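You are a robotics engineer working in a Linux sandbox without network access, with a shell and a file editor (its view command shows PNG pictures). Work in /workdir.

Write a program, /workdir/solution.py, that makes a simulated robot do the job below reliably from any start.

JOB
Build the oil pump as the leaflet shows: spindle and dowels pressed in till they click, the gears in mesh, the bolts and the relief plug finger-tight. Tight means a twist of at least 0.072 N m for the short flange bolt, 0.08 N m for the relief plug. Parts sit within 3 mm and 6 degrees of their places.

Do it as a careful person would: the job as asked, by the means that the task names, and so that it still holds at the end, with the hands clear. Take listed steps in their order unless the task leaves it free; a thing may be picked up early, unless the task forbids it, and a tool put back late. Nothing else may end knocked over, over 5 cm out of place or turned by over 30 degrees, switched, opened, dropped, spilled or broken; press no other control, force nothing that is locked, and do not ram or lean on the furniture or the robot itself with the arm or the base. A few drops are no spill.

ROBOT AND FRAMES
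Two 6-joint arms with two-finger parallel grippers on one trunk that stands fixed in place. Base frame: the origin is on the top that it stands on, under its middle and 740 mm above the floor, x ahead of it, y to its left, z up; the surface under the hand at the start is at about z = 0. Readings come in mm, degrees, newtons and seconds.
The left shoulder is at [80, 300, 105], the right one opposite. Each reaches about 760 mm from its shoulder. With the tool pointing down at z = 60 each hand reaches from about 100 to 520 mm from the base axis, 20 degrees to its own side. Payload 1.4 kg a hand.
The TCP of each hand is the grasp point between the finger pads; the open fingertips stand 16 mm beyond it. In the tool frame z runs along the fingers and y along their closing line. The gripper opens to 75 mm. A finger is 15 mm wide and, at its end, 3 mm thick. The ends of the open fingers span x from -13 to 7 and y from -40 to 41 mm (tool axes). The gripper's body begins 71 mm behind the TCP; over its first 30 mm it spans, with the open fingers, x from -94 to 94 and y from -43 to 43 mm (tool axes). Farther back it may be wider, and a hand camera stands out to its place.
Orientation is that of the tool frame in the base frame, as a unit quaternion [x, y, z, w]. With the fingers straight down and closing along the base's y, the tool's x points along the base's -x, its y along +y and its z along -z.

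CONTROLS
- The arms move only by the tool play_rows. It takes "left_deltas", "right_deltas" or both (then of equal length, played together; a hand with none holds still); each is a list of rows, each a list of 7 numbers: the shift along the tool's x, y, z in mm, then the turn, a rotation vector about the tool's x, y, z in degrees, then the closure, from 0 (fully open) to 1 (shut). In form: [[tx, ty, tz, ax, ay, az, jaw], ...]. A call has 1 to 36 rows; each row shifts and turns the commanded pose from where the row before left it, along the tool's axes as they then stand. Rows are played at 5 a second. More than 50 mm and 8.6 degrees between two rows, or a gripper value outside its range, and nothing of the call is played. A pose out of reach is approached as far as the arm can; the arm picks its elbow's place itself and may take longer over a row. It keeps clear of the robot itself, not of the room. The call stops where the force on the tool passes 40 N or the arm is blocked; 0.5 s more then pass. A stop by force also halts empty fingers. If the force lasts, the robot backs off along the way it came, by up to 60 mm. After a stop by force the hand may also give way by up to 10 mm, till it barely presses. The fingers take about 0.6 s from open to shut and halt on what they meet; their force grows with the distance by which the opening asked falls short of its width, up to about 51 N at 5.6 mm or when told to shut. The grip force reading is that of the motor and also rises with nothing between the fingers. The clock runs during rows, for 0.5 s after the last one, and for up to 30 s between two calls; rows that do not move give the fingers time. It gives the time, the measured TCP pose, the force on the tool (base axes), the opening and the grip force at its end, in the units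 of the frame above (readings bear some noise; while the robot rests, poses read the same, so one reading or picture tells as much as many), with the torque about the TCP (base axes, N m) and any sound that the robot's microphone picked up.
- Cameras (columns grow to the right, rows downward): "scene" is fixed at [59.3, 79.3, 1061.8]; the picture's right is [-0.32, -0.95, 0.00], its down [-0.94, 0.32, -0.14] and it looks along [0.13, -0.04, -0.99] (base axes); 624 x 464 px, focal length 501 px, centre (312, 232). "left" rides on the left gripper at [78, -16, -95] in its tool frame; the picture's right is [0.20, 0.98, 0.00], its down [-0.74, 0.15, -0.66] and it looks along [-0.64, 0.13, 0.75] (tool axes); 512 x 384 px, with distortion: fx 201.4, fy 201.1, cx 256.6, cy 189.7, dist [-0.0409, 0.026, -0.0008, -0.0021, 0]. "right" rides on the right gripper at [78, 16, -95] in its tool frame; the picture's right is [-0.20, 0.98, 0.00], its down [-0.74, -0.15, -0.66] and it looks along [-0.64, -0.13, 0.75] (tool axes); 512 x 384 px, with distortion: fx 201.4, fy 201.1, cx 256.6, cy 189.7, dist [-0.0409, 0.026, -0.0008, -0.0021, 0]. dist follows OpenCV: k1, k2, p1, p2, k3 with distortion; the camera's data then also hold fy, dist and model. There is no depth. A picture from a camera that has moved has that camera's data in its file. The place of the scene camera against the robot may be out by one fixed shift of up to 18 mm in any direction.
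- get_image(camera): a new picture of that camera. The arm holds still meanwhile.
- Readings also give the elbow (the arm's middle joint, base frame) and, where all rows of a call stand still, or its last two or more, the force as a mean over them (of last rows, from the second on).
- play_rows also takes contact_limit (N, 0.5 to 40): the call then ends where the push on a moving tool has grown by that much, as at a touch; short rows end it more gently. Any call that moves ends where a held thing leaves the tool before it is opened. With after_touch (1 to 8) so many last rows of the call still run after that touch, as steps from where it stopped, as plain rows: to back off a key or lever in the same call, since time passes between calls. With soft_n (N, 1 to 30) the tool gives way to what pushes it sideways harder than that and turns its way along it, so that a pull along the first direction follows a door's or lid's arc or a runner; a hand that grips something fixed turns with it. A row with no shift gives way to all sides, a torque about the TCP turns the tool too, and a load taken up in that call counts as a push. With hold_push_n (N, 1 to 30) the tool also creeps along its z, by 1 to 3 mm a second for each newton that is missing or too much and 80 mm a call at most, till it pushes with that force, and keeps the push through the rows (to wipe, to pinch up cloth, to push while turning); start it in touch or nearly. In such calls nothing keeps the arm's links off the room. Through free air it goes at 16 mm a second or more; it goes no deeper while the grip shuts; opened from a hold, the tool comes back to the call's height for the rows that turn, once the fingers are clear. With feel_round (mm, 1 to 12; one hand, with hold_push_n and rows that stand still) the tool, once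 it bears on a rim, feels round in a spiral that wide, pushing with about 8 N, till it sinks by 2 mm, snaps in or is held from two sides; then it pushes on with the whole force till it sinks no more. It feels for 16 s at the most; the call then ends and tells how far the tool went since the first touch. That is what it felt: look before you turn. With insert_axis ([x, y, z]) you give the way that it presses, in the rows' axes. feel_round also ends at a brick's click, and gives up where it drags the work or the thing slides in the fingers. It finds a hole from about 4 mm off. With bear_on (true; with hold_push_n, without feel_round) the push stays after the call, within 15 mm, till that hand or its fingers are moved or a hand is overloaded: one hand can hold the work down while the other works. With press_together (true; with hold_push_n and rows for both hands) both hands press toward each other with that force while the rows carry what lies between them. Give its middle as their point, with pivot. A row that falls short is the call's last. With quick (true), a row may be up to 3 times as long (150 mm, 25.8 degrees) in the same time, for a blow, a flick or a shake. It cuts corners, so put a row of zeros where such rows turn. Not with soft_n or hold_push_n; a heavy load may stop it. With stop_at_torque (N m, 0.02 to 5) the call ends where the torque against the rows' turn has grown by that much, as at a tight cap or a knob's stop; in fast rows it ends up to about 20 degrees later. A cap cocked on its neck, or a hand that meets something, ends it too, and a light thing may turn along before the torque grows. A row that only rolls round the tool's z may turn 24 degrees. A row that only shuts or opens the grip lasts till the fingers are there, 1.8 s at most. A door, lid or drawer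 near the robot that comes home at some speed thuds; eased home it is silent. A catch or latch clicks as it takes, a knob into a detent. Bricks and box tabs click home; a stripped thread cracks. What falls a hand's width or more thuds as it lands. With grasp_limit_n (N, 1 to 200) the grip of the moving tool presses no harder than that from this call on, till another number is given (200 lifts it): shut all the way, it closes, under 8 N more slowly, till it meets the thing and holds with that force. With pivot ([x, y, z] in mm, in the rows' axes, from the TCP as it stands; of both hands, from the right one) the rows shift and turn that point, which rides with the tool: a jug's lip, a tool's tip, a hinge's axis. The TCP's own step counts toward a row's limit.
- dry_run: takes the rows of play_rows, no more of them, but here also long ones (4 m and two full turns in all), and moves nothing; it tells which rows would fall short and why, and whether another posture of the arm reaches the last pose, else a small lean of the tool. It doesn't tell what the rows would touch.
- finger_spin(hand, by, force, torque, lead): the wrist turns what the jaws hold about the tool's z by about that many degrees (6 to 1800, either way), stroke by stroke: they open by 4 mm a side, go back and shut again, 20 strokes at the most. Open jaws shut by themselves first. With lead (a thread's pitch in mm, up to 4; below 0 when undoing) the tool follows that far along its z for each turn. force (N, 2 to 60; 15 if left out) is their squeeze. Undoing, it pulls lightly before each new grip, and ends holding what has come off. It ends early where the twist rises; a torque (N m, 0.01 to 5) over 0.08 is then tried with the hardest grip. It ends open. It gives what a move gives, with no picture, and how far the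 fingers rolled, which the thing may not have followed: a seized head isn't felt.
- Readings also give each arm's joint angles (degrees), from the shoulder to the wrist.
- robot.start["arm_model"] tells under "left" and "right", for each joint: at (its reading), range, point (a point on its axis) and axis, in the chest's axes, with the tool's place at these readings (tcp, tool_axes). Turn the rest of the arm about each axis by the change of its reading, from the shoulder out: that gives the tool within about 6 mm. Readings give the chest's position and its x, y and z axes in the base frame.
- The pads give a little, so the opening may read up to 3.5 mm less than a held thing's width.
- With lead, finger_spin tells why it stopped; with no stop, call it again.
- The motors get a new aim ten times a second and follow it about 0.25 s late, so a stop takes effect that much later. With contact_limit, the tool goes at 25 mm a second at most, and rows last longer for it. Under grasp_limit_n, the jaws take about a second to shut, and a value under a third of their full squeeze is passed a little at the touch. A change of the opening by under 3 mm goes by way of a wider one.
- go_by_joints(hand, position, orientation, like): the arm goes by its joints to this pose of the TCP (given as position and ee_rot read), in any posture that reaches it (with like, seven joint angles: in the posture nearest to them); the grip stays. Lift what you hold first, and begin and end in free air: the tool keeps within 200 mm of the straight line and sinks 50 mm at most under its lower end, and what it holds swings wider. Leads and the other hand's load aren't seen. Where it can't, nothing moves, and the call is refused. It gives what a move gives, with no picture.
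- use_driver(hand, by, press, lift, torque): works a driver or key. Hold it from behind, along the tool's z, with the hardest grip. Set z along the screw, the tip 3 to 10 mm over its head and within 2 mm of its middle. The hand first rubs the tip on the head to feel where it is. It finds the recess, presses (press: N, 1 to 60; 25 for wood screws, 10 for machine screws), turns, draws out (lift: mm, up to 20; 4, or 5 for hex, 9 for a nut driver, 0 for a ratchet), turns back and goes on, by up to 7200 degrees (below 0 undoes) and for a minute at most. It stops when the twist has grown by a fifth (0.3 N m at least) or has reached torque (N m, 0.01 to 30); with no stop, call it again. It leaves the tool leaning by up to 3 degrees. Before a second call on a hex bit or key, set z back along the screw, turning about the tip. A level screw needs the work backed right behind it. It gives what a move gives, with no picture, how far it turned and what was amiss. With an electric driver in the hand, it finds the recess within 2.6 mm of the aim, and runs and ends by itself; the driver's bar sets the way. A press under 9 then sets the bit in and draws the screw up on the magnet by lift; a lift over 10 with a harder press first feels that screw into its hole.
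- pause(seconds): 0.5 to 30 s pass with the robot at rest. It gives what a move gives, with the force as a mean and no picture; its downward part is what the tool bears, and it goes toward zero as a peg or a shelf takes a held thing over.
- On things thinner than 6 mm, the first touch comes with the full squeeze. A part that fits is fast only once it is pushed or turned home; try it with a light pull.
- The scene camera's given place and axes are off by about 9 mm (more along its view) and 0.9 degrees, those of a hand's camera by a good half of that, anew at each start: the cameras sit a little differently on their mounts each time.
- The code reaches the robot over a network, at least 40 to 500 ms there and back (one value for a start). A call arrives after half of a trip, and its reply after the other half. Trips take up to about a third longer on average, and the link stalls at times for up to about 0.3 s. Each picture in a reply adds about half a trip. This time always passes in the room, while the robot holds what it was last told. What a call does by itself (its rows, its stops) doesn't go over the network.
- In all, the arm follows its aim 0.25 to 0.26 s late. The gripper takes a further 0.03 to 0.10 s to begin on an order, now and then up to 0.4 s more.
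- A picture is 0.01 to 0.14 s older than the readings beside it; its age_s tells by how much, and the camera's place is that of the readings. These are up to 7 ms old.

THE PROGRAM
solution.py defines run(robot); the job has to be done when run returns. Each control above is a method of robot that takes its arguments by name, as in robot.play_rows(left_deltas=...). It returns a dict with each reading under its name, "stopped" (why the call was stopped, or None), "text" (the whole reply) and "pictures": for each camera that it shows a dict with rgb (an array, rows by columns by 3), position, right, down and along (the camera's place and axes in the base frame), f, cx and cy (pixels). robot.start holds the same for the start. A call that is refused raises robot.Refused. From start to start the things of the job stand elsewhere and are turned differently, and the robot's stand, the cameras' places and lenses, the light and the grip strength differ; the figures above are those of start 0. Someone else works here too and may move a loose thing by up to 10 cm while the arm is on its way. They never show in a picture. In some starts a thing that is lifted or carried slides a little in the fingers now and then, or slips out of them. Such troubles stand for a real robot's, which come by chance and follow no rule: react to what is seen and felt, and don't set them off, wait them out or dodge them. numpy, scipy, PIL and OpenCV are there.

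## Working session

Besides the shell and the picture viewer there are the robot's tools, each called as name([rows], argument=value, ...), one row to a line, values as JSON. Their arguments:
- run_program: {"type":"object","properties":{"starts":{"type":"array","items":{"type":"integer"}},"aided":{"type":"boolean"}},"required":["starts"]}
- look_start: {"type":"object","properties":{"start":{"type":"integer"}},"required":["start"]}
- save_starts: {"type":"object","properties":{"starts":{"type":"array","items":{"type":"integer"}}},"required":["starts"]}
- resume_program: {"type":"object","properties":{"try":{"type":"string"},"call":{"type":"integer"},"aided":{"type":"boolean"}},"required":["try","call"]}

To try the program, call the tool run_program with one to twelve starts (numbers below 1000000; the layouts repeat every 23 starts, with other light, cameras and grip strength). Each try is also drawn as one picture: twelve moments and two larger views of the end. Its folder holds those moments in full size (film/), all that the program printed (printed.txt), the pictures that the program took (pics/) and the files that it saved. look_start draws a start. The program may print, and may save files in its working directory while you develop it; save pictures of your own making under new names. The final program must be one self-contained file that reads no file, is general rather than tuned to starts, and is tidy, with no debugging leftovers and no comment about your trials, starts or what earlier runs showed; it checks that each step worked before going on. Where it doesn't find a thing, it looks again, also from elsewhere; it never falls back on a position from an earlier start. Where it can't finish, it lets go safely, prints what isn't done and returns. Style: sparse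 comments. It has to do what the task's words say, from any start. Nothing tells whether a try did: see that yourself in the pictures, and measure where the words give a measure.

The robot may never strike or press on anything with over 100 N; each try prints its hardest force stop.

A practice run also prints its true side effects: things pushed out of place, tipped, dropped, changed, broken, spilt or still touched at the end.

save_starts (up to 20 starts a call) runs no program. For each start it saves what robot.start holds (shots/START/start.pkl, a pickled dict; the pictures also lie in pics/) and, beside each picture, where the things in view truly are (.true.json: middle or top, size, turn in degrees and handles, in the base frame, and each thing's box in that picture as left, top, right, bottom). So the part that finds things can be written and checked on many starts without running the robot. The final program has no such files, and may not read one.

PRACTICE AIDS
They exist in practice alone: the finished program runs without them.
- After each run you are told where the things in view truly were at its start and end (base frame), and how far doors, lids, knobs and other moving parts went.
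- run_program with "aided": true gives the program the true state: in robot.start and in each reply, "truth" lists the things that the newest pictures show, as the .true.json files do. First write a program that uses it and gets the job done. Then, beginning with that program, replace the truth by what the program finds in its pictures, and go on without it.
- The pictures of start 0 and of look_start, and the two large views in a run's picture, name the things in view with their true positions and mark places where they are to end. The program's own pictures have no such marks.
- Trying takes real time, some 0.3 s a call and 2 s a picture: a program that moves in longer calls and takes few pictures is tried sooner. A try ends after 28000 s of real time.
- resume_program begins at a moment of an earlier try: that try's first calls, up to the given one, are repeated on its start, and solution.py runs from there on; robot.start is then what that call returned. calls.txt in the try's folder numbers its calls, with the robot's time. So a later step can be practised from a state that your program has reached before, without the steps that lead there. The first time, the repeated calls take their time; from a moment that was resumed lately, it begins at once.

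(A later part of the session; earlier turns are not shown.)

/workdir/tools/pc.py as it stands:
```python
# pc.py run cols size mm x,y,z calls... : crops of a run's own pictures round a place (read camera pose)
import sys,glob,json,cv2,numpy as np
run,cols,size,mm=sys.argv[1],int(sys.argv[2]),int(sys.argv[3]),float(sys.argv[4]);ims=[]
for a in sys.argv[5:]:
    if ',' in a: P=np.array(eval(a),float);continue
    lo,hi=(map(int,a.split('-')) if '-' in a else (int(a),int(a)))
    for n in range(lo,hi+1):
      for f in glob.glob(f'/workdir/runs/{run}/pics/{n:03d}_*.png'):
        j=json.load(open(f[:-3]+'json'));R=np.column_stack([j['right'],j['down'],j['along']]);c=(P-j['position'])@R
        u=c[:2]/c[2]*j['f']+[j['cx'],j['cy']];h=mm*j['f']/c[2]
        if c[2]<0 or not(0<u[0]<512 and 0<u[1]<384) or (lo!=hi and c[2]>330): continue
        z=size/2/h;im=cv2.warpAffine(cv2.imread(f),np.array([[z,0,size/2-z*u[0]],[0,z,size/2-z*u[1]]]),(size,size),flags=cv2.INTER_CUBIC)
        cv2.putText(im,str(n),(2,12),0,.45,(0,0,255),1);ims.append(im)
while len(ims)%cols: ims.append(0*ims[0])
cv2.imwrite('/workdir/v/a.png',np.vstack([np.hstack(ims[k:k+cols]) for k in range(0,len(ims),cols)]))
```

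```bash
cd /workdir/tools; sed -n 104,180p ../runs/036_start150/calls.txt | awk '{printf "%s:%.1f%s ", $1, $2-p, substr($4,1,1); p=$2}'; echo; ls ../runs/036_start150/pics | grep png | sed -n 20,34p | tr '\n' ' '; cat raw.py; python pc.py 036_start150 3 400 60 290,-165,34 089 094 120 125 370,-133,34 094 125; cp ../v/a.png ../v/b.png; python pc.py 036_start153 5 250 70 138,296,12 $(ls ../runs/036_start153/pics | grep left.png | sed 's/_.*//' | sort -n | head -26)
```

```text
104:177.8g 105:3.1p 106:2.5p 107:2.4p 108:1.6p 109:1.3p 110:1.5p 111:1.5p 112:1.5p 113:1.5p 114:1.5p 115:3.5p 116:2.5p 117:2.4p 118:1.7p 119:1.1p 120:1.5p 121:1.5p 122:1.5p 123:1.4p 124:1.5p 125:3.5p 126:2.5p 127:2.6p 128:2.5p 129:1.7p 130:1.1p 131:1.5p 132:1.5p 133:1.5p 134:1.5p 135:1.5p 136:3.5p 137:2.5p 138:2.5p 139:1.7p 140:1.0p 141:1.6p 142:1.4p 143:1.5p 144:1.5p 145:1.5p 146:3.5p 147:2.6p 148:1.7p 149:1.1p 150:1.5p 151:1.5p 152:1.5p 153:1.5p 154:1.5p 155:3.5p 156:2.5p 157:2.5p 158:1.7p 159:1.0p 160:1.6p 161:1.5p 162:1.5p 163:1.5p 164:1.5p 165:3.6p 166:2.5p 167:2.5p 168:2.5p 169:1.7p 170:1.1p 171:1.5p 172:1.4p 173:1.5p 174:1.5p 175:1.5p 176:2.6p 177:0.9d 178:1.4p 179:0.2g 180:0.7d 
068_right.png 071_right.png 080_right.png 089_right.png 094_right.png 107_right.png 120_right.png 125_right.png 210_right.png 215_right.png 219_right.png 223_right.png 232_left.png 237_left.png 240_left.png # raw pictures of a harness-free run: raw_bench(run) -> Bench after the survey; raw_view(run,n,B,opening)
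exec(open('/workdir/tools/ds.py').read())
import json
def numbers_of(run): return sorted({int(f.split('/')[-1].split('_')[0]) for f in glob.glob(f'/workdir/runs/{run}/pics/*.json')})[1:]
def raw_view(run,n,B=None,opening=None):
    f=glob.glob(f'/workdir/runs/{run}/pics/{n:03d}_*.png')[0];p=json.load(open(f[:-3]+'json'));p['rgb']=cv2.imread(f)[...,::-1];side=f.split('_')[-1][:-4]
    v=View(side,p,opening or 0);v.rgb=p['rgb'];v.n=n
    if opening is None:
        def sc(o):
            e=finger_edges(side,o,DARK);return best_shift(v,*e.in_picture(v,inverse(B.models[side].mount if B else nominal_mount(side))),e.kinds,1.5 if B else 21)[1]
        v.opening=max(np.arange(6,76,1.5) if B else (10.5,75),key=sc)
    v.arms={s:v.joints if s==side else PARKED*MIRRORED[s] for s in SIDES}
    if B: B.prepare(v)
    return v
def raw_bench(run):
    p=f'/tmp/rb_{run}.pkl'
    if not os.path.exists(p):
        ns=numbers_of(run);vs=[]
        for n in ns[:18]:
            if n>75: break
            vs.append(raw_view(run,n))
        B=Bench({s:ArmModel(s) for s in SIDES})
        f=f'/workdir/runs/{run}/pics/000_scene.';q=json.load(open(f+'json'));q['rgb']=cv2.imread(f+'png')[...,::-1];sv=View('scene',q);B.find_leaflet(sv);B.walls=find_walls(sv)
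        for v in vs:
            if v.camera=='left': v.arms['right']=joints_from_reading('right',[0.3,26.4,0,73.3,82,89.8,.3])
        for s in SIDES: B.models[s].mount=find_mount([v for v in vs if v.camera==s])
        B.take_in(vs);B.find_small(vs);B.sight_small(vs);open(p,'wb').write(_dumps(B))
    return _loads(open(p,'rb').read())
```

View /workdir/v/b.png

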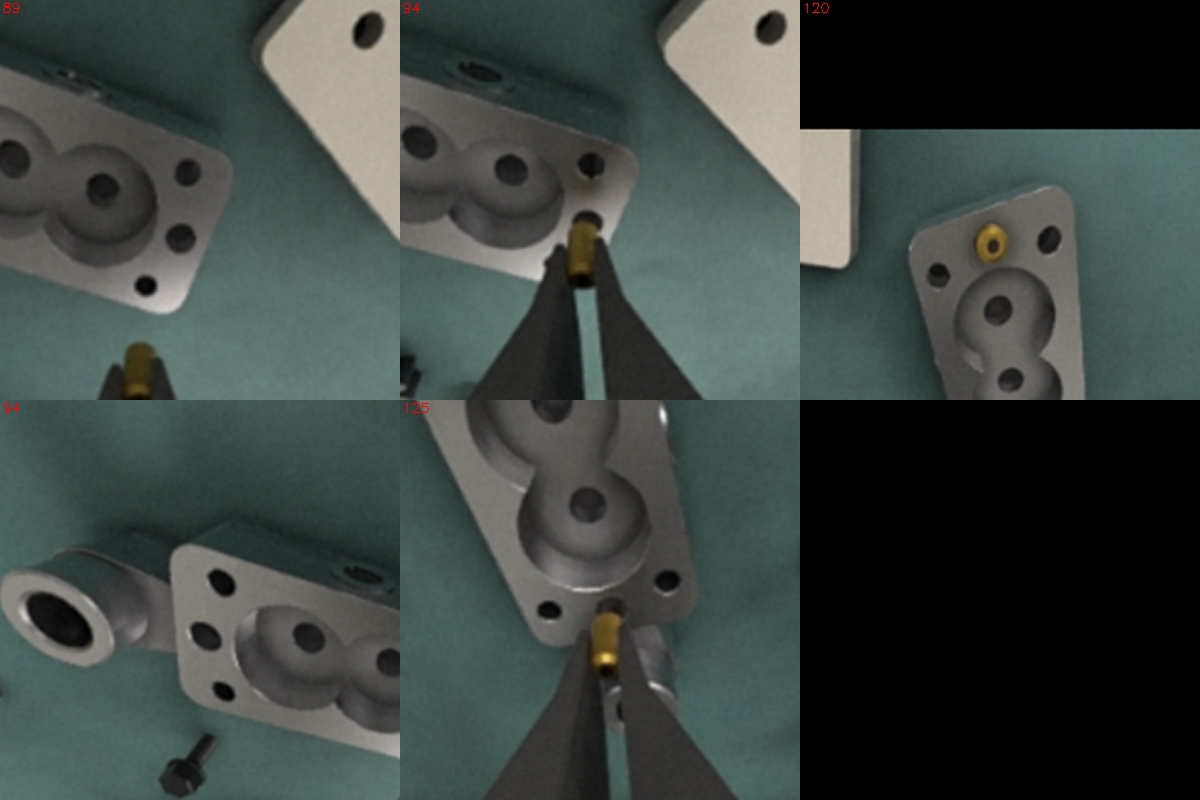

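View /workdir/v/a.png

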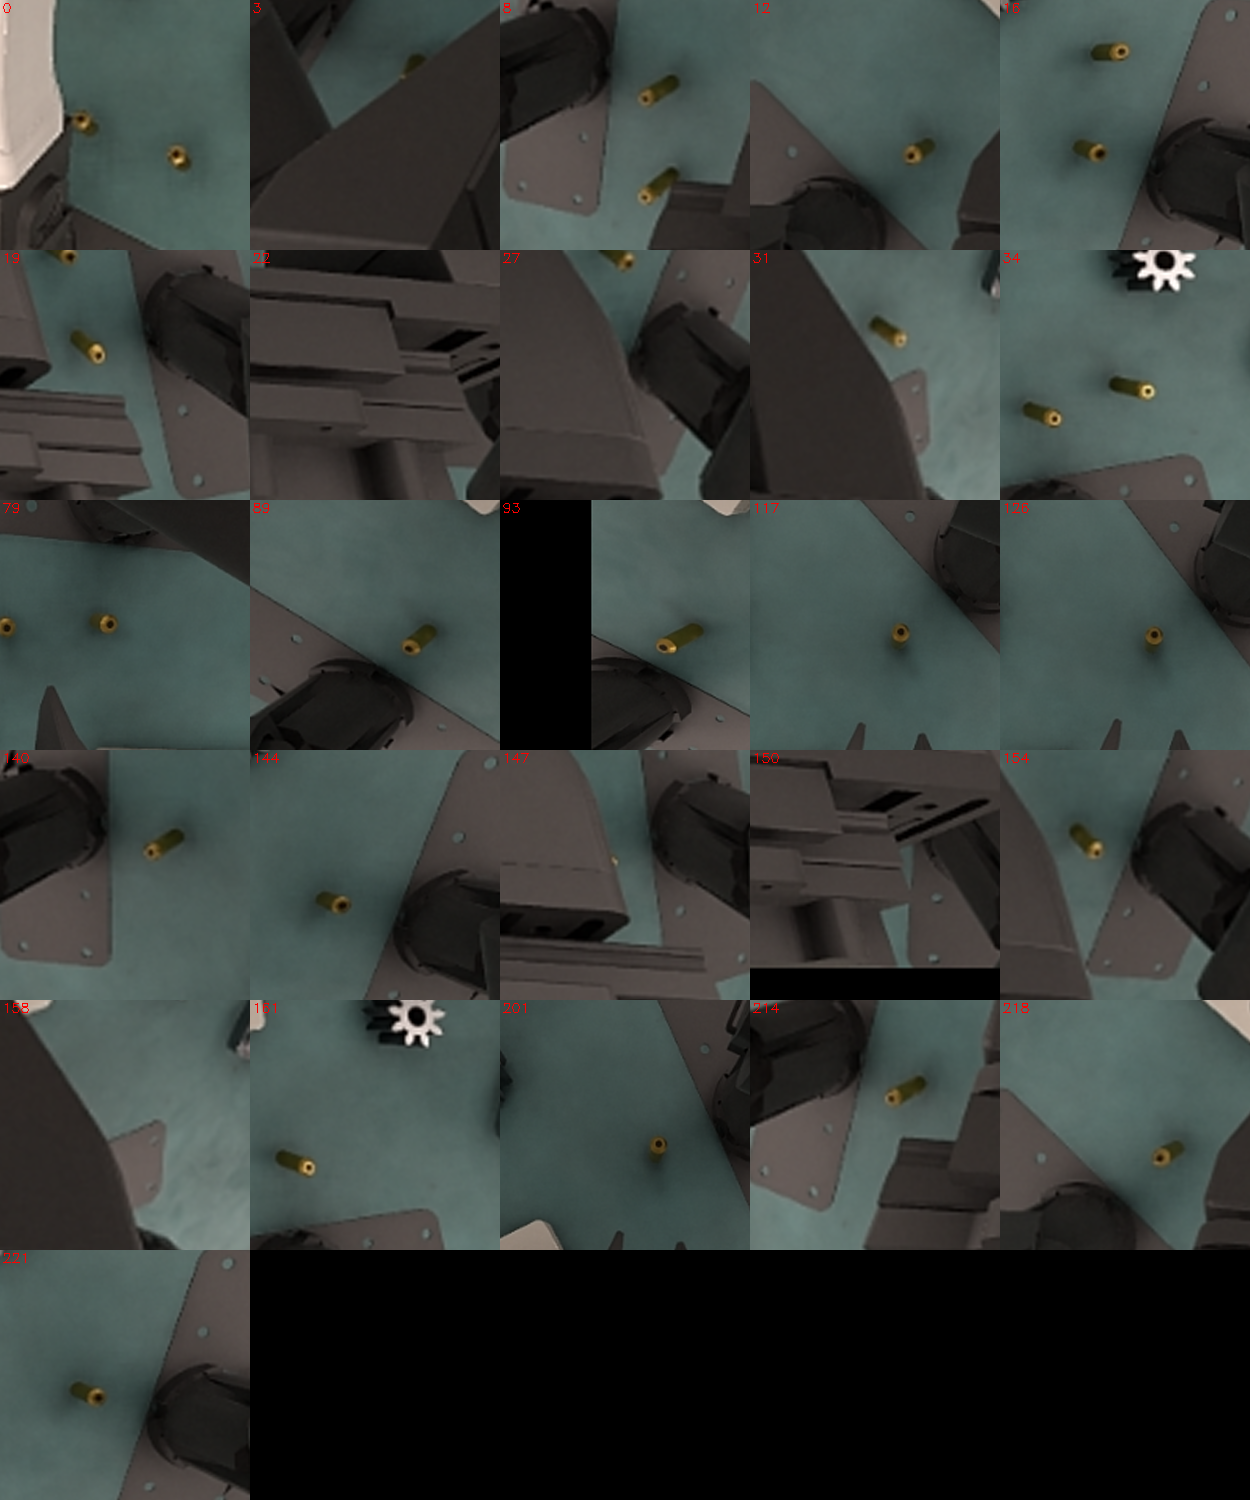

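```bash
cd /workdir; cat src/j_plan.py; cat src/b_room.py
```

```text
# ---------------------------------------------------------------- planning

# From the foot: the fingertips' height on a standing part and the pads' place on a lying one.
# Then the least and most that the fingers may read on it, and how far they open to let it go.
Handling = collections.namedtuple("Handling", "tips lying least most release")
HANDLING = {DOWEL: Handling(15, 17, 6, 11, 18), SPINDLE: Handling(29, 33, 8, 13, 20),
            IDLER: Handling(12, 14, 32, 40, 46), DRIVE: Handling(42, 48, 8, 13, 22),
            BOLT: Handling(29.3, 26, 5, 18, 24), PLUNGER: Handling(11, 12, 12, 17, 25),
            PLUG: Handling(28.5, 24, 9, 25, 34), COVER: Handling(2, 0, 54, 60, 70),
            BODY: Handling(14, 0, 54, 61, 75)}

# Heights of the part's foot in the body: where it first meets something, would lodge if dropped, is let go, and ends.
Step = collections.namedtuple("Step", "kind place entry lodged depth seat")
STEPS = ([Step(DOWEL, hole, 34, 31, 23, 23) for hole in DOWEL_HOLES]
         + [Step(SPINDLE, IDLER_AXIS, 14, 10, 3, 3), Step(IDLER, IDLER_AXIS, 43, 36, 25, 14),
            Step(DRIVE, DRIVE_AXIS, 23.7, 22, 4, 4), Step(COVER, (0, 0), 60, 36, 34, 34.3)]
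         + [Step(BOLT, hole, 49, 31.5, 31.5, 24) for hole in BOLT_HOLES]
         + [Step(PLUNGER, TOWER_AXIS, 49.5, 49.5, 40.5, 8), Step(PLUG, TOWER_AXIS, 49.5, 31.3, 31.3, 26.8)])
PRESSED, LAID, PITCH = (DOWEL, SPINDLE), (IDLER, DRIVE, COVER, PLUNGER), {BOLT: 1.25, PLUG: 1.5}

Reach = collections.namedtuple("Reach", "cost pose")
Grasp = collections.namedtuple("Grasp", "cost thing arm pose opening load")
Seating = collections.namedtuple("Seating", "cost pose swing")  # swing: how far the hand can turn from there, clockwise
Placing = collections.namedtuple("Placing", "moves pose")  # moves: how often it has to be set down after this

LEANS = np.array([0, 10, -10, 20, -20, 30, -30, 37, -37, 44, -44]) * DEG
ROUGH_LEANS = 0, 15, -15, 30, -30, 44, -44


def cheapest(options):
    return min(filter(None, options), key=lambda option: option[0], default=None)


def slant(hold):
    """The lean at which the hand holds its part upright."""
    return math.atan2(-hold[0, 2], -hold[2, 2])


def squared(hold):
    """A hold once the flat pads have centred and straightened the part."""
    hold = frame(TIP, rot(np.cross(hold[:3, 2], unit(hold[:3, 2] * [1, 0, 1])))) @ frame(-TIP) @ hold
    return shifted(hold, (0, -hold[1, 3], 0))


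def meets_teeth(load):
    """Whether fingers that are to shut on the drive gear's shaft would meet the gear; their backs are the wider side."""
    return load.kind is DRIVE and not -68 * DEG < slant(load.hold) < 104 * DEG


def pinched(kind, tool, pose):
    """The load that a hand has after closing anyhow on a part."""
    hold = inverse(tool) @ pose
    return Load(kind, shifted(hold, (0, -apply(hold, kind.centre)[1], 0)), tool[:3, :3])


def column(arm, room, pose, below, above, least, give=3):
    """How well the hand can come to a pose and go on straight down, or None."""
    posture = arm.model.posture(pose, give, 3)
    if posture is None or arm.is_barred(reached := arm.model.tool(posture)) or room.clearance(posture) < least:
        return None
    stops = [shifted(reached, z * UP) for z in np.arange(-below, 0, 9)] + [backed(reached, min(z, above)) for z in (0, 8, 18, 30, 45, 99)]
    postures = [arm.model.posture(stop, 4 * give, 1) for stop in stops]
    gap = -1 if any(each is None for each in postures) else room.clearance(np.array(postures)).min()
    tilt = length(reached[:3, 2] - pose[:3, 2]) / DEG
    cramp = max(0, 12 - arm.model.margin(posture))
    return Reach(5 * tilt + 0.3 * max(0, 12 - gap) ** 2 + 0.5 * cramp, reached) if gap > least else None


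def ways_to_take(kind, pose, lean):
    """Sets of tool poses, each with a cost, that give the same hold on a part."""
    handling, axis = HANDLING[kind], pose[:3, 2]

    def tool(point, yaw, deeper=0):
        placed = hand_down(point, yaw, lean) @ frame(deeper * UP - TIP)
        return shifted(placed, max(0, 1 - apply(placed, [(-8, 0, 16), (6, 0, 16)])[:, 2].min()) * UP)

    if kind in LARGE:
        slope = pose[2, 1]  # of a propped cover, whose lower finger has to stay off the mat
        return [[(abs(x) / 2, pose @ tool((kind.centre[0] + x, 7 * slope, handling.tips + 2 * abs(slope)), turn))]
                for x in (0, 16, -16) for turn in (0, math.pi)]
    if abs(axis[2]) < 0.95:
        deeper = 7 if kind in (PLUG, *GEARS) else 4
        return [[(0, tool(apply(pose, handling.lying * UP), math.atan2(axis[1], axis[0]) + turn, deeper))] for turn in (0, math.pi)]
    turns, point = np.arange(0, 360, 20 if kind is IDLER else 15) * DEG, apply(pose, (handling.tips if axis[2] > 0 else 9) * UP)
    return [[(abs(wrap(turn, FLAT)) / DEG * (kind in PITCH), tool(point, heading(pose) + math.pi / 2 + turn)) for turn in turns]]


class Planner:
    """Works out how a part gets to its seat, if need be by way of the bench and the other hand."""

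    def __init__(self, rig, step, thing=None):
        self.rig, self.bench, self.step, self.kind, self.thing = rig, rig.bench, step, step.kind, thing
        release = HANDLING[step.kind].release
        self.opening = min(75, release + 12)
        self.wide = {arm: rig.room(arm, self.opening, thing) for arm in rig.arms}
        self.narrow = {arm: rig.room(arm, release, thing) for arm in rig.arms}
        self.seatings = {}

    def grasps(self, pose, leans):
        for lean, arm in itertools.product(leans, self.rig.arms):
            for ways in ways_to_take(self.kind, pose, lean):
                options, now = [], arm.pose()
                for cost, tool in ways:
                    if reach := column(arm, self.wide[arm], tool, 0, CARRY, 2.5):
                        cost += reach.cost + abs(lean) / DEG + 2 * length(tool[:3, 0] - now[:3, 0])
                        load = Load(self.kind, squared(inverse(reach.pose) @ pose))
                        options.append(Grasp(cost, self.thing, arm, reach.pose, self.opening, load))
                if best := cheapest(option for option in options if not meets_teeth(option.load)):
                    yield best

    def seat_yaws(self):
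        if self.kind is COVER:
            return [0.0]
        if self.kind is DRIVE:
            return np.arange(9) * TOOTH - heading(self.bench.seat_of(IDLER))
        return np.arange(0, -360, -10) * DEG

    def seating(self, arm, hold):
        """The best pose with the part just over its seat, or None."""
        key = arm, round(slant(hold) / DEG), self.kind in (COVER, DRIVE) and tuple(np.round(hold[0], 1))
        if key not in self.seatings:
            steep = abs(slant(hold)) > (6 if self.kind in PITCH else 23) * DEG
            self.seatings[key] = None if steep or self.bench.missing(BODY) else cheapest(self.seatings_for(arm, hold))
        return self.seatings[key]

    def seatings_for(self, arm, hold):
        step, body, reaches = self.step, self.bench.body().pose, []
        foot = apply(body, (*step.place, step.entry + 4))
        for yaw in self.seat_yaws():
            tool = frame(foot, body[:3, :3] @ rot_z(yaw)) @ inverse(hold)
            below = min(foot[2] - (step.seat if step.kind in PITCH else step.depth), apply(tool, TIP)[2] - max(step.entry, 34) - 6)
            reaches.append(column(arm, self.narrow[arm], tool, max(below, 9 * (step.kind is IDLER)), CARRY - foot[2], 1))
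        for k, reach in enumerate(reaches):
            run = list(itertools.takewhile(bool, (reaches * 2)[k:k + (19 if step.kind in PITCH else 1)]))
            flats = (len(run) - 1) // 6
            if run and (flats or step.kind not in PITCH):
                cost = max(each.cost for each in run[:6 * flats + 1]) + (60 / flats if flats else 0)
                cost -= 0.12 * min(apply(inverse(reach.pose), body[:3, 3])[0], 20)
                yield Seating(cost, shifted(reach.pose, foot - (reach.pose @ hold)[:3, 3]), flats * FLAT)

    def awkwardness(self):
        """The cost of the best seating, however the part is held."""
        for lean in LEANS[:5]:
            holds = [inverse(ways[0][1]) for ways in ways_to_take(self.kind, frame(), lean)]
            if best := cheapest(self.seating(arm, hold) for arm in self.rig.arms for hold in holds):
                return best.cost + abs(lean) / DEG
        return 300

    def moves_from(self, pose):
        """How often a part that rests in this pose has to be set down before it can be fitted."""
        if pose[2, 2] < 0.95:
            moves, wanted = (2, 0) if pose[2, 2] > -0.2 else (3, 90 * DEG)
            costs = [grasp.cost for grasp in self.grasps(pose, LEANS[9:]) if abs(abs(slant(grasp.load.hold)) - wanted) < 50 * DEG]
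            return moves + max(0, min(costs) - 55) / 100 if costs else 9
        grasps = list(self.grasps(pose, LEANS[:1]))
        return 0 if any(grasp.cost < 16 and self.seating(grasp.arm, grasp.load.hold) for grasp in grasps) else 1 if grasps else 9

    def free_places(self, arm):
        places = ground_grid((110, -620), (470, 621), 20).reshape(-1, 3)
        own, far = (length(places - BASES[each.side]) for each in (arm, self.rig.other(arm)))
        space = self.bench.space_at(places, self.thing) - length(self.kind.corners[:, :2]).max()
        worth = np.minimum(space, 60) - 0.3 * np.maximum(far - 400, 0) - 0.3 * np.maximum(own - 390, 0)
        worth += self.rig.random.uniform(0, 8, len(places))
        worth[(space < 14) | (own < 190) | (own > 465)] = -np.inf
        for _ in range(24):
            if worth.max() > -np.inf:
                place = places[worth.argmax()]
                worth[length(places - place) < 45] = -np.inf
                yield place

    def placing(self, arm, load):
        """The best way to set a load down, or None. It is brought as near upright as the hand can lean."""
        _, hold, attitude = load
        if attitude is None:
            stood, laid, upended = slant(hold) / DEG - np.copysign([0, 90, 180], slant(hold))
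            lean = stood if abs(stood) < 56 else np.clip(laid, -36, 36) if abs(laid) < 62 else upended
            attitude = hand_down((0, 0, 0), 0, lean * DEG)[:3, :3]
        best, upright = None, attitude[2] @ hold[:3, 2]
        for k, place in enumerate(self.free_places(arm)):
            reaches = []
            for yaw in np.arange(0, 360, 15) * DEG:
                tool = frame(rotation=rot_z(yaw) @ attitude)
                lowest = apply(tool @ hold, self.kind.corners)[:, 2].min()
                tool = shifted(tool, place - (*self.kind.middle(tool @ hold)[:2], lowest))
                reaches.append(column(arm, self.wide[arm], tool, 0, CARRY, 5))
            for reach in sorted(filter(None, reaches), key=lambda each: each.cost)[:24 if self.kind is COVER or abs(upright) < 0.95 else 1]:
                best = cheapest([best, Placing(self.moves_from(self.kind.settled(reach.pose @ hold)) + reach.cost / 100, reach.pose)])
                if best.moves < (0.04 + 0.02 * k if upright > 0.95 else 2.1 if upright > -0.2 else 3.1):
                    return best
        return best

    def direct_grasp(self):
        for leans in (LEANS[:1], LEANS[1:5] if self.thing.tilt() < 0.3 else LEANS[1:]):
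            best = cheapest(grasp._replace(cost=grasp.cost + seating.cost) for grasp in self.grasps(self.thing.pose, leans)
                            if (seating := self.seating(grasp.arm, grasp.load.hold)))
            if best:
                return best
        return None

    def relay_grasp(self):
        best, grasps = None, self.grasps(self.thing.pose, LEANS)
        for grasp in sorted(grasps, key=lambda each: each.cost + 2 * abs(slant(each.load.hold)) / DEG)[:6]:
            if placing := self.placing(grasp.arm, grasp.load):
                best = cheapest([best, grasp._replace(cost=grasp.cost + 100 * (1 + placing.moves))])
                if placing.moves < 1:
                    break
        return best

    def rough_grasp(self):
        """Any pinch that gets the part out of where it is; at need the fingertips may graze its neighbours."""
        kind, thing, pinches = self.kind, self.thing, []
        corners, centre = apply(thing.pose, kind.corners), apply(thing.pose, kind.centre)
        heights = np.arange(corners[:, 2].min() + 2, corners[:, 2].max() - 4, 3)
        for yaw in thing.yaw() + np.arange(0, 360, 15) * DEG:
            local = (corners - centre) @ rot_z(yaw)
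            (span, width, _), middle = np.ptp(local, axis=0), (local[:, 1].min() + local[:, 1].max()) / 2
            for lean, along, height in itertools.product(ROUGH_LEANS, (0, 0.14, -0.14, 0.28, -0.28), heights if width < 66 else ()):
                tip = centre * [1, 1, 0] + rot_z(yaw) @ (along * span, middle, height)
                cost = width + abs(lean) / 2 + 80 * abs(along) + 2 * abs(height + 6 - centre[2])
                pinches.append((cost, hand_down(tip, yaw, lean * DEG) @ frame(-TIP), width))
        for graze in (1.5, 5, 10):
            for (cost, tool, width), arm in itertools.product(sorted(pinches, key=lambda pinch: pinch[0]), self.rig.arms):
                opening, room = min(75, width + (22 if thing.vague and graze < 5 else 12)), copy.copy(self.wide[arm])
                room.spheres = np.vstack([arm_spheres(arm.side, each) for each in (opening, min(width, HANDLING[kind].most))])
                room.spheres[room.spheres[:, 4] < 4, 4] -= graze
                if reach := column(arm, room, tool, 0, CARRY, 1, give=9):
                    return Grasp(cost + 10 * graze, thing, arm, reach.pose, opening, pinched(kind, reach.pose, thing.pose))
        return None

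    def viewpoint(self, arm, pose):
        """A pose near this one from which the load shows against the mat, with the body beside it."""
        view, room, body = copy.copy(self.rig.last_view[arm.side]), self.rig.room(arm), self.bench.body()
        view.opening, view.load = arm.width(), arm.load
        self.bench.prepare(view)
        options = []
        for radius, angle in itertools.product((25, 50, 75, 100, 130, 160), np.arange(0, 360, 20) * DEG):
            posture = arm.model.posture(shifted(raised(pose, arm.load), radius * rot_z(angle)[:, 0]), 9, 2)
            if posture is not None and room.clearance(posture) > 10 and not arm.is_barred(tool := arm.model.tool(posture)):
                view.pose = tool @ arm.model.mount
                rays = apply(tool @ arm.load.hold, self.kind.box) - view.pose[:3, 3]
                behind = np.vstack([view.pose[:3, 3] + rays * (z - view.pose[2, 3]) / np.minimum(rays[:, 2:], -20) for z in (0, 16, 32, 48)])
                cost = 5 * max(0, 6 - self.bench.space_at(behind).min()) - 250 * self.bench.share_seen(view, body, 25)
                options.append(Reach(cost + 0.2 * radius + 0.3 * length(view.pose[:3, 3] - body.pose[:3, 3]), tool))
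        return cheapest(options).pose if options else pose


def plan_body_shift(rig, steps):
    """If the next seat is awkward: a grasp on the pump body and the short shift that suits all remaining steps best."""
    body, now = rig.bench.body(), Planner(rig, steps[0]).awkwardness()
    if now < 70:
        return None
    carry, home, options = steps[0]._replace(kind=BODY), body.spot, []
    grasps = sorted(Planner(rig, carry).grasps(home.pose, LEANS[:7]), key=lambda grasp: grasp.cost)
    outline = apply(home.pose, np.vstack([BODY.top[0].points, BODY.corners])) * [1, 1, 0]
    for radius, angle in itertools.product((22, 42, 80), np.arange(0, 360, 30) * DEG):
        shift = radius * rot_z(angle)[:, 0]
        body.spot = Spot(shifted(home.pose, shift))
        swept = np.vstack([outline + share * shift for share in np.linspace(0.2, 1, 5)])
        if rig.bench.space_at(swept, body).min() > 6 and Planner(rig, steps[0]).awkwardness() < now - 20:
            rooms = Planner(rig, carry).wide
            if grasp := next((each for each in grasps if column(each.arm, rooms[each.arm], shifted(each.pose, shift), 0, CARRY, 2.5)), None):
                worst = max(Planner(rig, step).awkwardness() for step in steps if step is steps[0] or step.kind in PITCH)
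                options.append((worst + radius ** 2 / 100, grasp, shift))
    body.spot = home
    return cheapest(options)[1:] if options else None


# ---------------------------------------------------- obstacles and routes

def arm_spheres(side, opening, load=()):
    """Rows of link number, centre in that link's frame and radius."""
    half, off = opening / 2, (-16 if side == "left" else 16)
    rows = [(0, 0, 0, -75, 39), (0, 18, 0, -20, 46)]
    rows += [(1, 0, 0, z, 33) for z in (20, 60, 105, 155, 205)] + [(1, 0, 0, 264, 52), (2, -55, 0, 55, 48)]
    rows += [(2, -60, 0, z, 34) for z in (110, 155, 200)] + [(3, 0, 0, 0, 42), (3, -62, 0, 68, 38)]
    rows += [(6, -44, 0, -166, 36), (6, -44, 0, -125, 36), (6, -44, 0, -95, 40)]
    rows += [(6, 86, off, -103, 19), (6, 55, off, -108, 12), (6, 25, off / 2, -112, 12)]
    for s in (-1, 1):
        rows += [(5, 136, off + s * 11, 69, 15)]
        rows += [(6, -62, s * 30, -82, 25), (6, -20, s * 30, -80, 22), (6, -55, s * (half + 32), -66, 20),
                 (6, -28, s * (half + 20), -52, 20), (6, -4, s * (half + 13), -54, 14)]
        for z, back, radius in ((14, -9, 2), (6, -15, 2.5), (-4, -22, 3.5), (-16, -32, 5), (-32, -46, 9)):
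            rows += [(6, x, s * (half + radius - 0.5), z, radius) for x in np.linspace(back + radius, 6.5 - radius, 3)]
    return np.array(rows + [(6, *sphere) for sphere in load], float)


def sphere_centres(side, joints, spheres):
    frames = link_frames(side, joints)[..., spheres[:, 0].astype(int), :, :]
    return np.einsum("...ij,...j->...i", frames[..., :3, :3], spheres[:, 1:4]) + frames[..., :3, 3]


def outside(a, b):
    """The distance from the overlap of two shapes at right angles, given those from each."""
    return np.hypot(np.maximum(a, 0), np.maximum(b, 0)) + np.minimum(np.maximum(a, b), 0)


def slab_distance(points, slabs):
    """Each slab is the inverse of its middle's pose and its half sizes with the corners' radius."""
    poses, sizes = (np.array(column) for column in zip(*slabs))
    local = np.tensordot(points, poses[:, :3, :3], (-1, -1)) + poses[:, :3, 3]
    x, y, z = np.moveaxis(abs(local) - sizes[:, :3], -1, 0)
    return outside(outside(x + sizes[:, 3], y + sizes[:, 3]) - sizes[:, 3], z).min(-1)


def sphere_gap(a, radii_a, b, radii_b):
    return (length(a[..., :, None, :] - b[..., None, :, :]) - radii_a[:, None] - radii_b).min((-1, -2))


def leaflet_distance(points, pose):
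    """The pose is the middle of the leaflet's foot line, with y pointing behind it."""
    x, y, z = np.moveaxis(apply(inverse(pose), points), -1, 0)
    return outside(abs(x) - 215, np.maximum(0.42 * z - 0.907 * y - 4, z - 270))


class Room:
    """What one arm has to keep clear of."""

    def __init__(self, model, spheres, other, slabs, leaflet=None, walls=(), floor=0.0):
        self.model, self.spheres, self.other, self.slabs = model, spheres, other, slabs
        self.leaflet, self.walls, self.floor = leaflet, walls, floor

    def clearance(self, joints):
        points, radii = self.model.centres(joints, self.spheres), self.spheres[:, 4]
        trunk, hand, moving = self.spheres[:, 0] <= 1, self.spheres[:, 0] == 6, self.spheres[:, 0] >= 1
        outer = points[..., moving, :]
        gaps = [outer[..., 2] - np.where(radii[moving] < 4, self.floor, max(self.floor, 0)), slab_distance(outer, self.slabs)]
        gaps += [offset - outer[..., :2] @ normal for normal, offset in self.walls]
        if self.leaflet is not None:
            gaps.append(leaflet_distance(outer, self.leaflet))
        own = sphere_gap(points[..., hand, :], radii[hand], points[..., trunk, :], radii[trunk])
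        return np.min([(np.min(gaps, 0) - radii[moving]).min(-1), 0.5 * own + 1, 0.6 * sphere_gap(points, radii, *self.other)], 0)

    def passable(self, a, b, margin):
        steps = np.linspace(a, b, 3 + int(abs(b - a).max() / (2.5 * DEG)))
        gaps = self.clearance(steps)
        away = np.minimum(gaps[0] + abs(steps - a).max(1) * 20, gaps[-1] + abs(steps - b).max(1) * 20)
        return bool((gaps >= np.minimum(margin, away - 2)).all())

    def route(self, start, goal, margin, random):
        """Postures from start to goal with clear straight joint moves between them, or None."""
        if self.passable(start, goal, margin):
            return [start, goal]
        spread = np.array([14, 16, 22, 22, 12, 35]) * DEG
        vias = start + (goal - start) * random.random((500, 1))
        vias += random.normal(size=(500, 6)) * spread * random.uniform(0.3, 1.5, (500, 1))
        vias = np.clip(vias, JOINT_LOW + 5 * DEG, JOINT_HIGH - 4 * DEG)
        vias = vias[(self.clearance(vias) > margin) & (vias[:, 2] > 30 * DEG)]
        vias = vias[np.argsort(length((vias - start) / spread) + length((vias - goal) / spread))][:120]
        first, last = [], []
        for via in vias:
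            ends = self.passable(start, via, margin), self.passable(via, goal, margin)
            if all(ends):
                return [start, via, goal]
            first += [via] * ends[0]
            last += [via] * ends[1]
        for a, b in itertools.product(first[:12], last[:12]):
            if self.passable(a, b, margin):
                return [start, a, b, goal]
        return None
```

```bash
cd /workdir; cat src/f_arm.py; ls exp tools | tr '\n' ' '
```

```text
# -------------------------------------------------------------------- arms

class Trouble(Exception):
    """Something didn't go as meant."""


class Detour(Trouble):
    """Nothing went wrong, but the work has to be planned anew."""


class Stuck(Exception):
    """The job can't be finished."""


# hold: the part's pose in the tool's frame; attitude: for a part that was only pinched anyhow, how the hand stood
Load = collections.namedtuple("Load", "kind hold attitude", defaults=[None])

DITHER = np.outer([0.6, -0.5, 0.4, -0.3, 0.2, -0.1, 0, 0], [1, 1, -1, 1, 1, 1]) * DEG
STIFFNESS = np.array([80, 83, 59, 11, 11, 11]) * 1e3


def between(a, b, step, turn=8.0):
    """Poses on the straight way from a to b, without a."""
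    shift, swing = b[:3, 3] - a[:3, 3], rot_log(b[:3, :3] @ a[:3, :3].T)
    count = max(1, math.ceil(length(shift) / step), math.ceil(length(swing) / (turn * DEG)))
    return [frame(a[:3, 3] + s * shift, rot(s * swing) @ a[:3, :3]) for s in np.arange(1, count + 1) / count]


class Arm:
    """Moves one arm. Poses are true ones; commands are poses as the motors read them."""

    def __init__(self, rig, side):
        self.rig, self.side, self.model = rig, side, ArmModel(side)
        self.command, self.opening, self.load, self.barred = self.read_pose(), 75.0, None, []

    def is_barred(self, pose):
        return any(length((pose - other)[:3, 3]) < 10 and np.linalg.norm((pose - other)[:3, :3]) < 0.22 for other in self.barred)

    def reading(self, name):
        return np.asarray(self.rig.readings[f"{self.side}_{name}"], float)

    def width(self):
        return float(self.reading("gripper_width"))

    def read_pose(self):
        return frame(self.reading("position"), Rotation.from_quat(self.reading("ee_rot")).as_matrix())

    def joints(self, command=None):
        joints = solve_joints(self.side, self.read_pose() if command is None else command)
        return joints_from_reading(self.side, self.reading("joint angles")) if joints is None else joints

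    def posture(self, command=None):
        return self.model.true_joints(self.joints(command))

    def pose(self, command=None):
        return self.model.tool(self.posture(command))

    def aim(self, pose, force=0.0):
        """The command for a pose; with a force, the one that presses down so hard there."""
        posture = self.model.posture(shifted(pose, -force * UP), 30)
        if posture is None:
            raise Trouble(f"a pose is out of the {self.side} arm's reach")
        frames, push = link_frames(self.side, posture), -force / 2 * UP
        bend = joint_screws(frames).T @ np.r_[push, np.cross(apply(frames[6], TIP), push)] / STIFFNESS
        return forward(self.side, np.clip(self.model.readings(posture) + bend, JOINT_LOW - DEG, JOINT_HIGH + DEG))

    def row(self, start, end):
        step = inverse(start) @ end
        return [*map(float, np.r_[step[:3, 3], rot_log(step[:3, :3]) / DEG]), 1 - self.opening / 75]

    def play(self, rows, **options):
        """Each row is a command, or an opening for the fingers. Tells whether no torque stop came."""
        deltas = []
        for row in rows:
            if np.ndim(row) == 0:
                row, self.opening = self.command, float(row)
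            for command in between(self.command, row, 48, 25 if options.get("quick") else 8.5):
                deltas.append(self.row(self.command, command))
                self.command = command
        for k in range(0, len(deltas), 36):
            reply = self.rig.call("play_rows", **{f"{self.side}_deltas": deltas[k:k + 36]}, **options)
            stopped, short = reply["stopped"] or "", "out of reach" in reply["text"]
            lost = self.load is not None and ("left the tool" in stopped or self.width() < 3)
            if stopped or short or (lost and k + 36 < len(deltas)):
                self.command = self.read_pose()
            if lost:
                self.rig.bench.lose(self.load.kind, self.pose()[:3, 3], dropped=True)
                self.load = None
                with contextlib.suppress(Trouble):
                    self.play([self.width() + 8])
                raise Trouble("it slipped from the fingers")
            if stopped and "torque grew" not in stopped:
                raise Trouble(stopped)
            if stopped or short:
                return not stopped
        return True

    def way_to(self, pose, step):
        return [self.aim(stop) for stop in between(self.pose(self.command), pose, step)]

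    def line(self, pose, step=14.0, still=1):
        commands = self.way_to(pose, step)
        self.play(commands + commands[-1:] * still)

    def way_through(self, postures):
        stops, commands = [self.joints(self.command)] + [self.model.readings(posture) for posture in postures], []
        for a, b in zip(stops, stops[1:]):
            for count in itertools.count(1):
                poses = forward(self.side, np.linspace(a, b, count + 1))
                cosines = (np.einsum("kij,kij->k", poses[1:, :3, :3], poses[:-1, :3, :3]) - 1) / 2
                if length(np.diff(poses[:, :3, 3], axis=0)).max() < 42 and cosines.min() > math.cos(8.4 * DEG):
                    break
            commands += list(poses[1:])
        return commands + commands[-1:] * 2

    def clear_of_itself(self, commands):
        truly = forward(self.side, self.posture(commands[-1]))
        stops = [self.command] + commands[::-1 - len(commands) // 35][::-1] + [truly]
        reply = self.rig.call("dry_run", **{f"{self.side}_deltas": [self.row(a, b) for a, b in zip(stops, stops[1:])]})
        return "would meet" not in reply["text"]

    def shake(self, commands):
        """Follows commands and shakes off the joints' friction at their end."""
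        self.play(commands + list(forward(self.side, self.joints(commands[-1]) + DITHER)))

    def anchor(self, share):
        """Takes a share of the arm's miss for a standing error, which later moves then make up for."""
        joints = self.joints(self.command)
        self.command = forward(self.side, joints + share * (self.joints() - joints))

    def settle(self, pose, tolerance=1.2):
        for slack in (0, 0.2, 0.4, 0.7, 4):
            *commands, last = [self.command] + self.way_to(pose, 14)
            self.shake(commands[1:] + between(commands[-1], last, 5))
            miss = length((apply(self.pose(), TIP) - apply(pose, TIP)) * [1, 1, 0.6])
            if miss < tolerance + slack:
                return
            if miss > 9:
                break
            self.anchor(3 / miss if miss > 4 else 0.4)
        self.barred.append(pose)
        raise Trouble(f"the {self.side} hand doesn't get to its place")

    def let_go(self, opening):
        self.load = None
        for rows in ([self.read_pose()] * 2, [opening]):
            with contextlib.suppress(Trouble):
                self.play(rows)
exp: e1.py e10.py e11.py e12.py e13.py e14.py e15.py e2.py e3.py e34.py e35.py e4.py e5.py e6.py e7.py e8.py e9.py harness.py lib0.py lib1.py lib2.py lib3.py rb_033_start124.pkl rb_033_start126.pkl rb_033_start130.pkl rb_033_start132.pkl  tools: a1.py a10.py a10b.py a11.py a2.py a20.py a21.py a22.py a23.py a24.py a3.py a34.py a3b.py a4.py a5.py a6.py a7.py a8.py a9.py blob.py c35.py cases.py common.py data.py ds.py e1.py e2.py e3.py ed.py en.py err.py err2.py ev.py ev_show.py fa.py fing.py fits.py fr.py geo.py id.py idt.py idt2.py lay.py lint.py lk.py m1.py m2.py m3.py m4.py m5.py m6.py mk mk_t.py mkh mont.py mv.py nb.py o124.py o124b.py o130.py o132.py off.py p1.py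 par pc.py pm.py prep.py q.py q2.py r1.py raw.py rp.py seq.py show.py sm.py sub.py surv.py t1.py t2.py t3.py t4.py t5.py tab.py tg.py v1.py v2.py v3.py v4.py 
```

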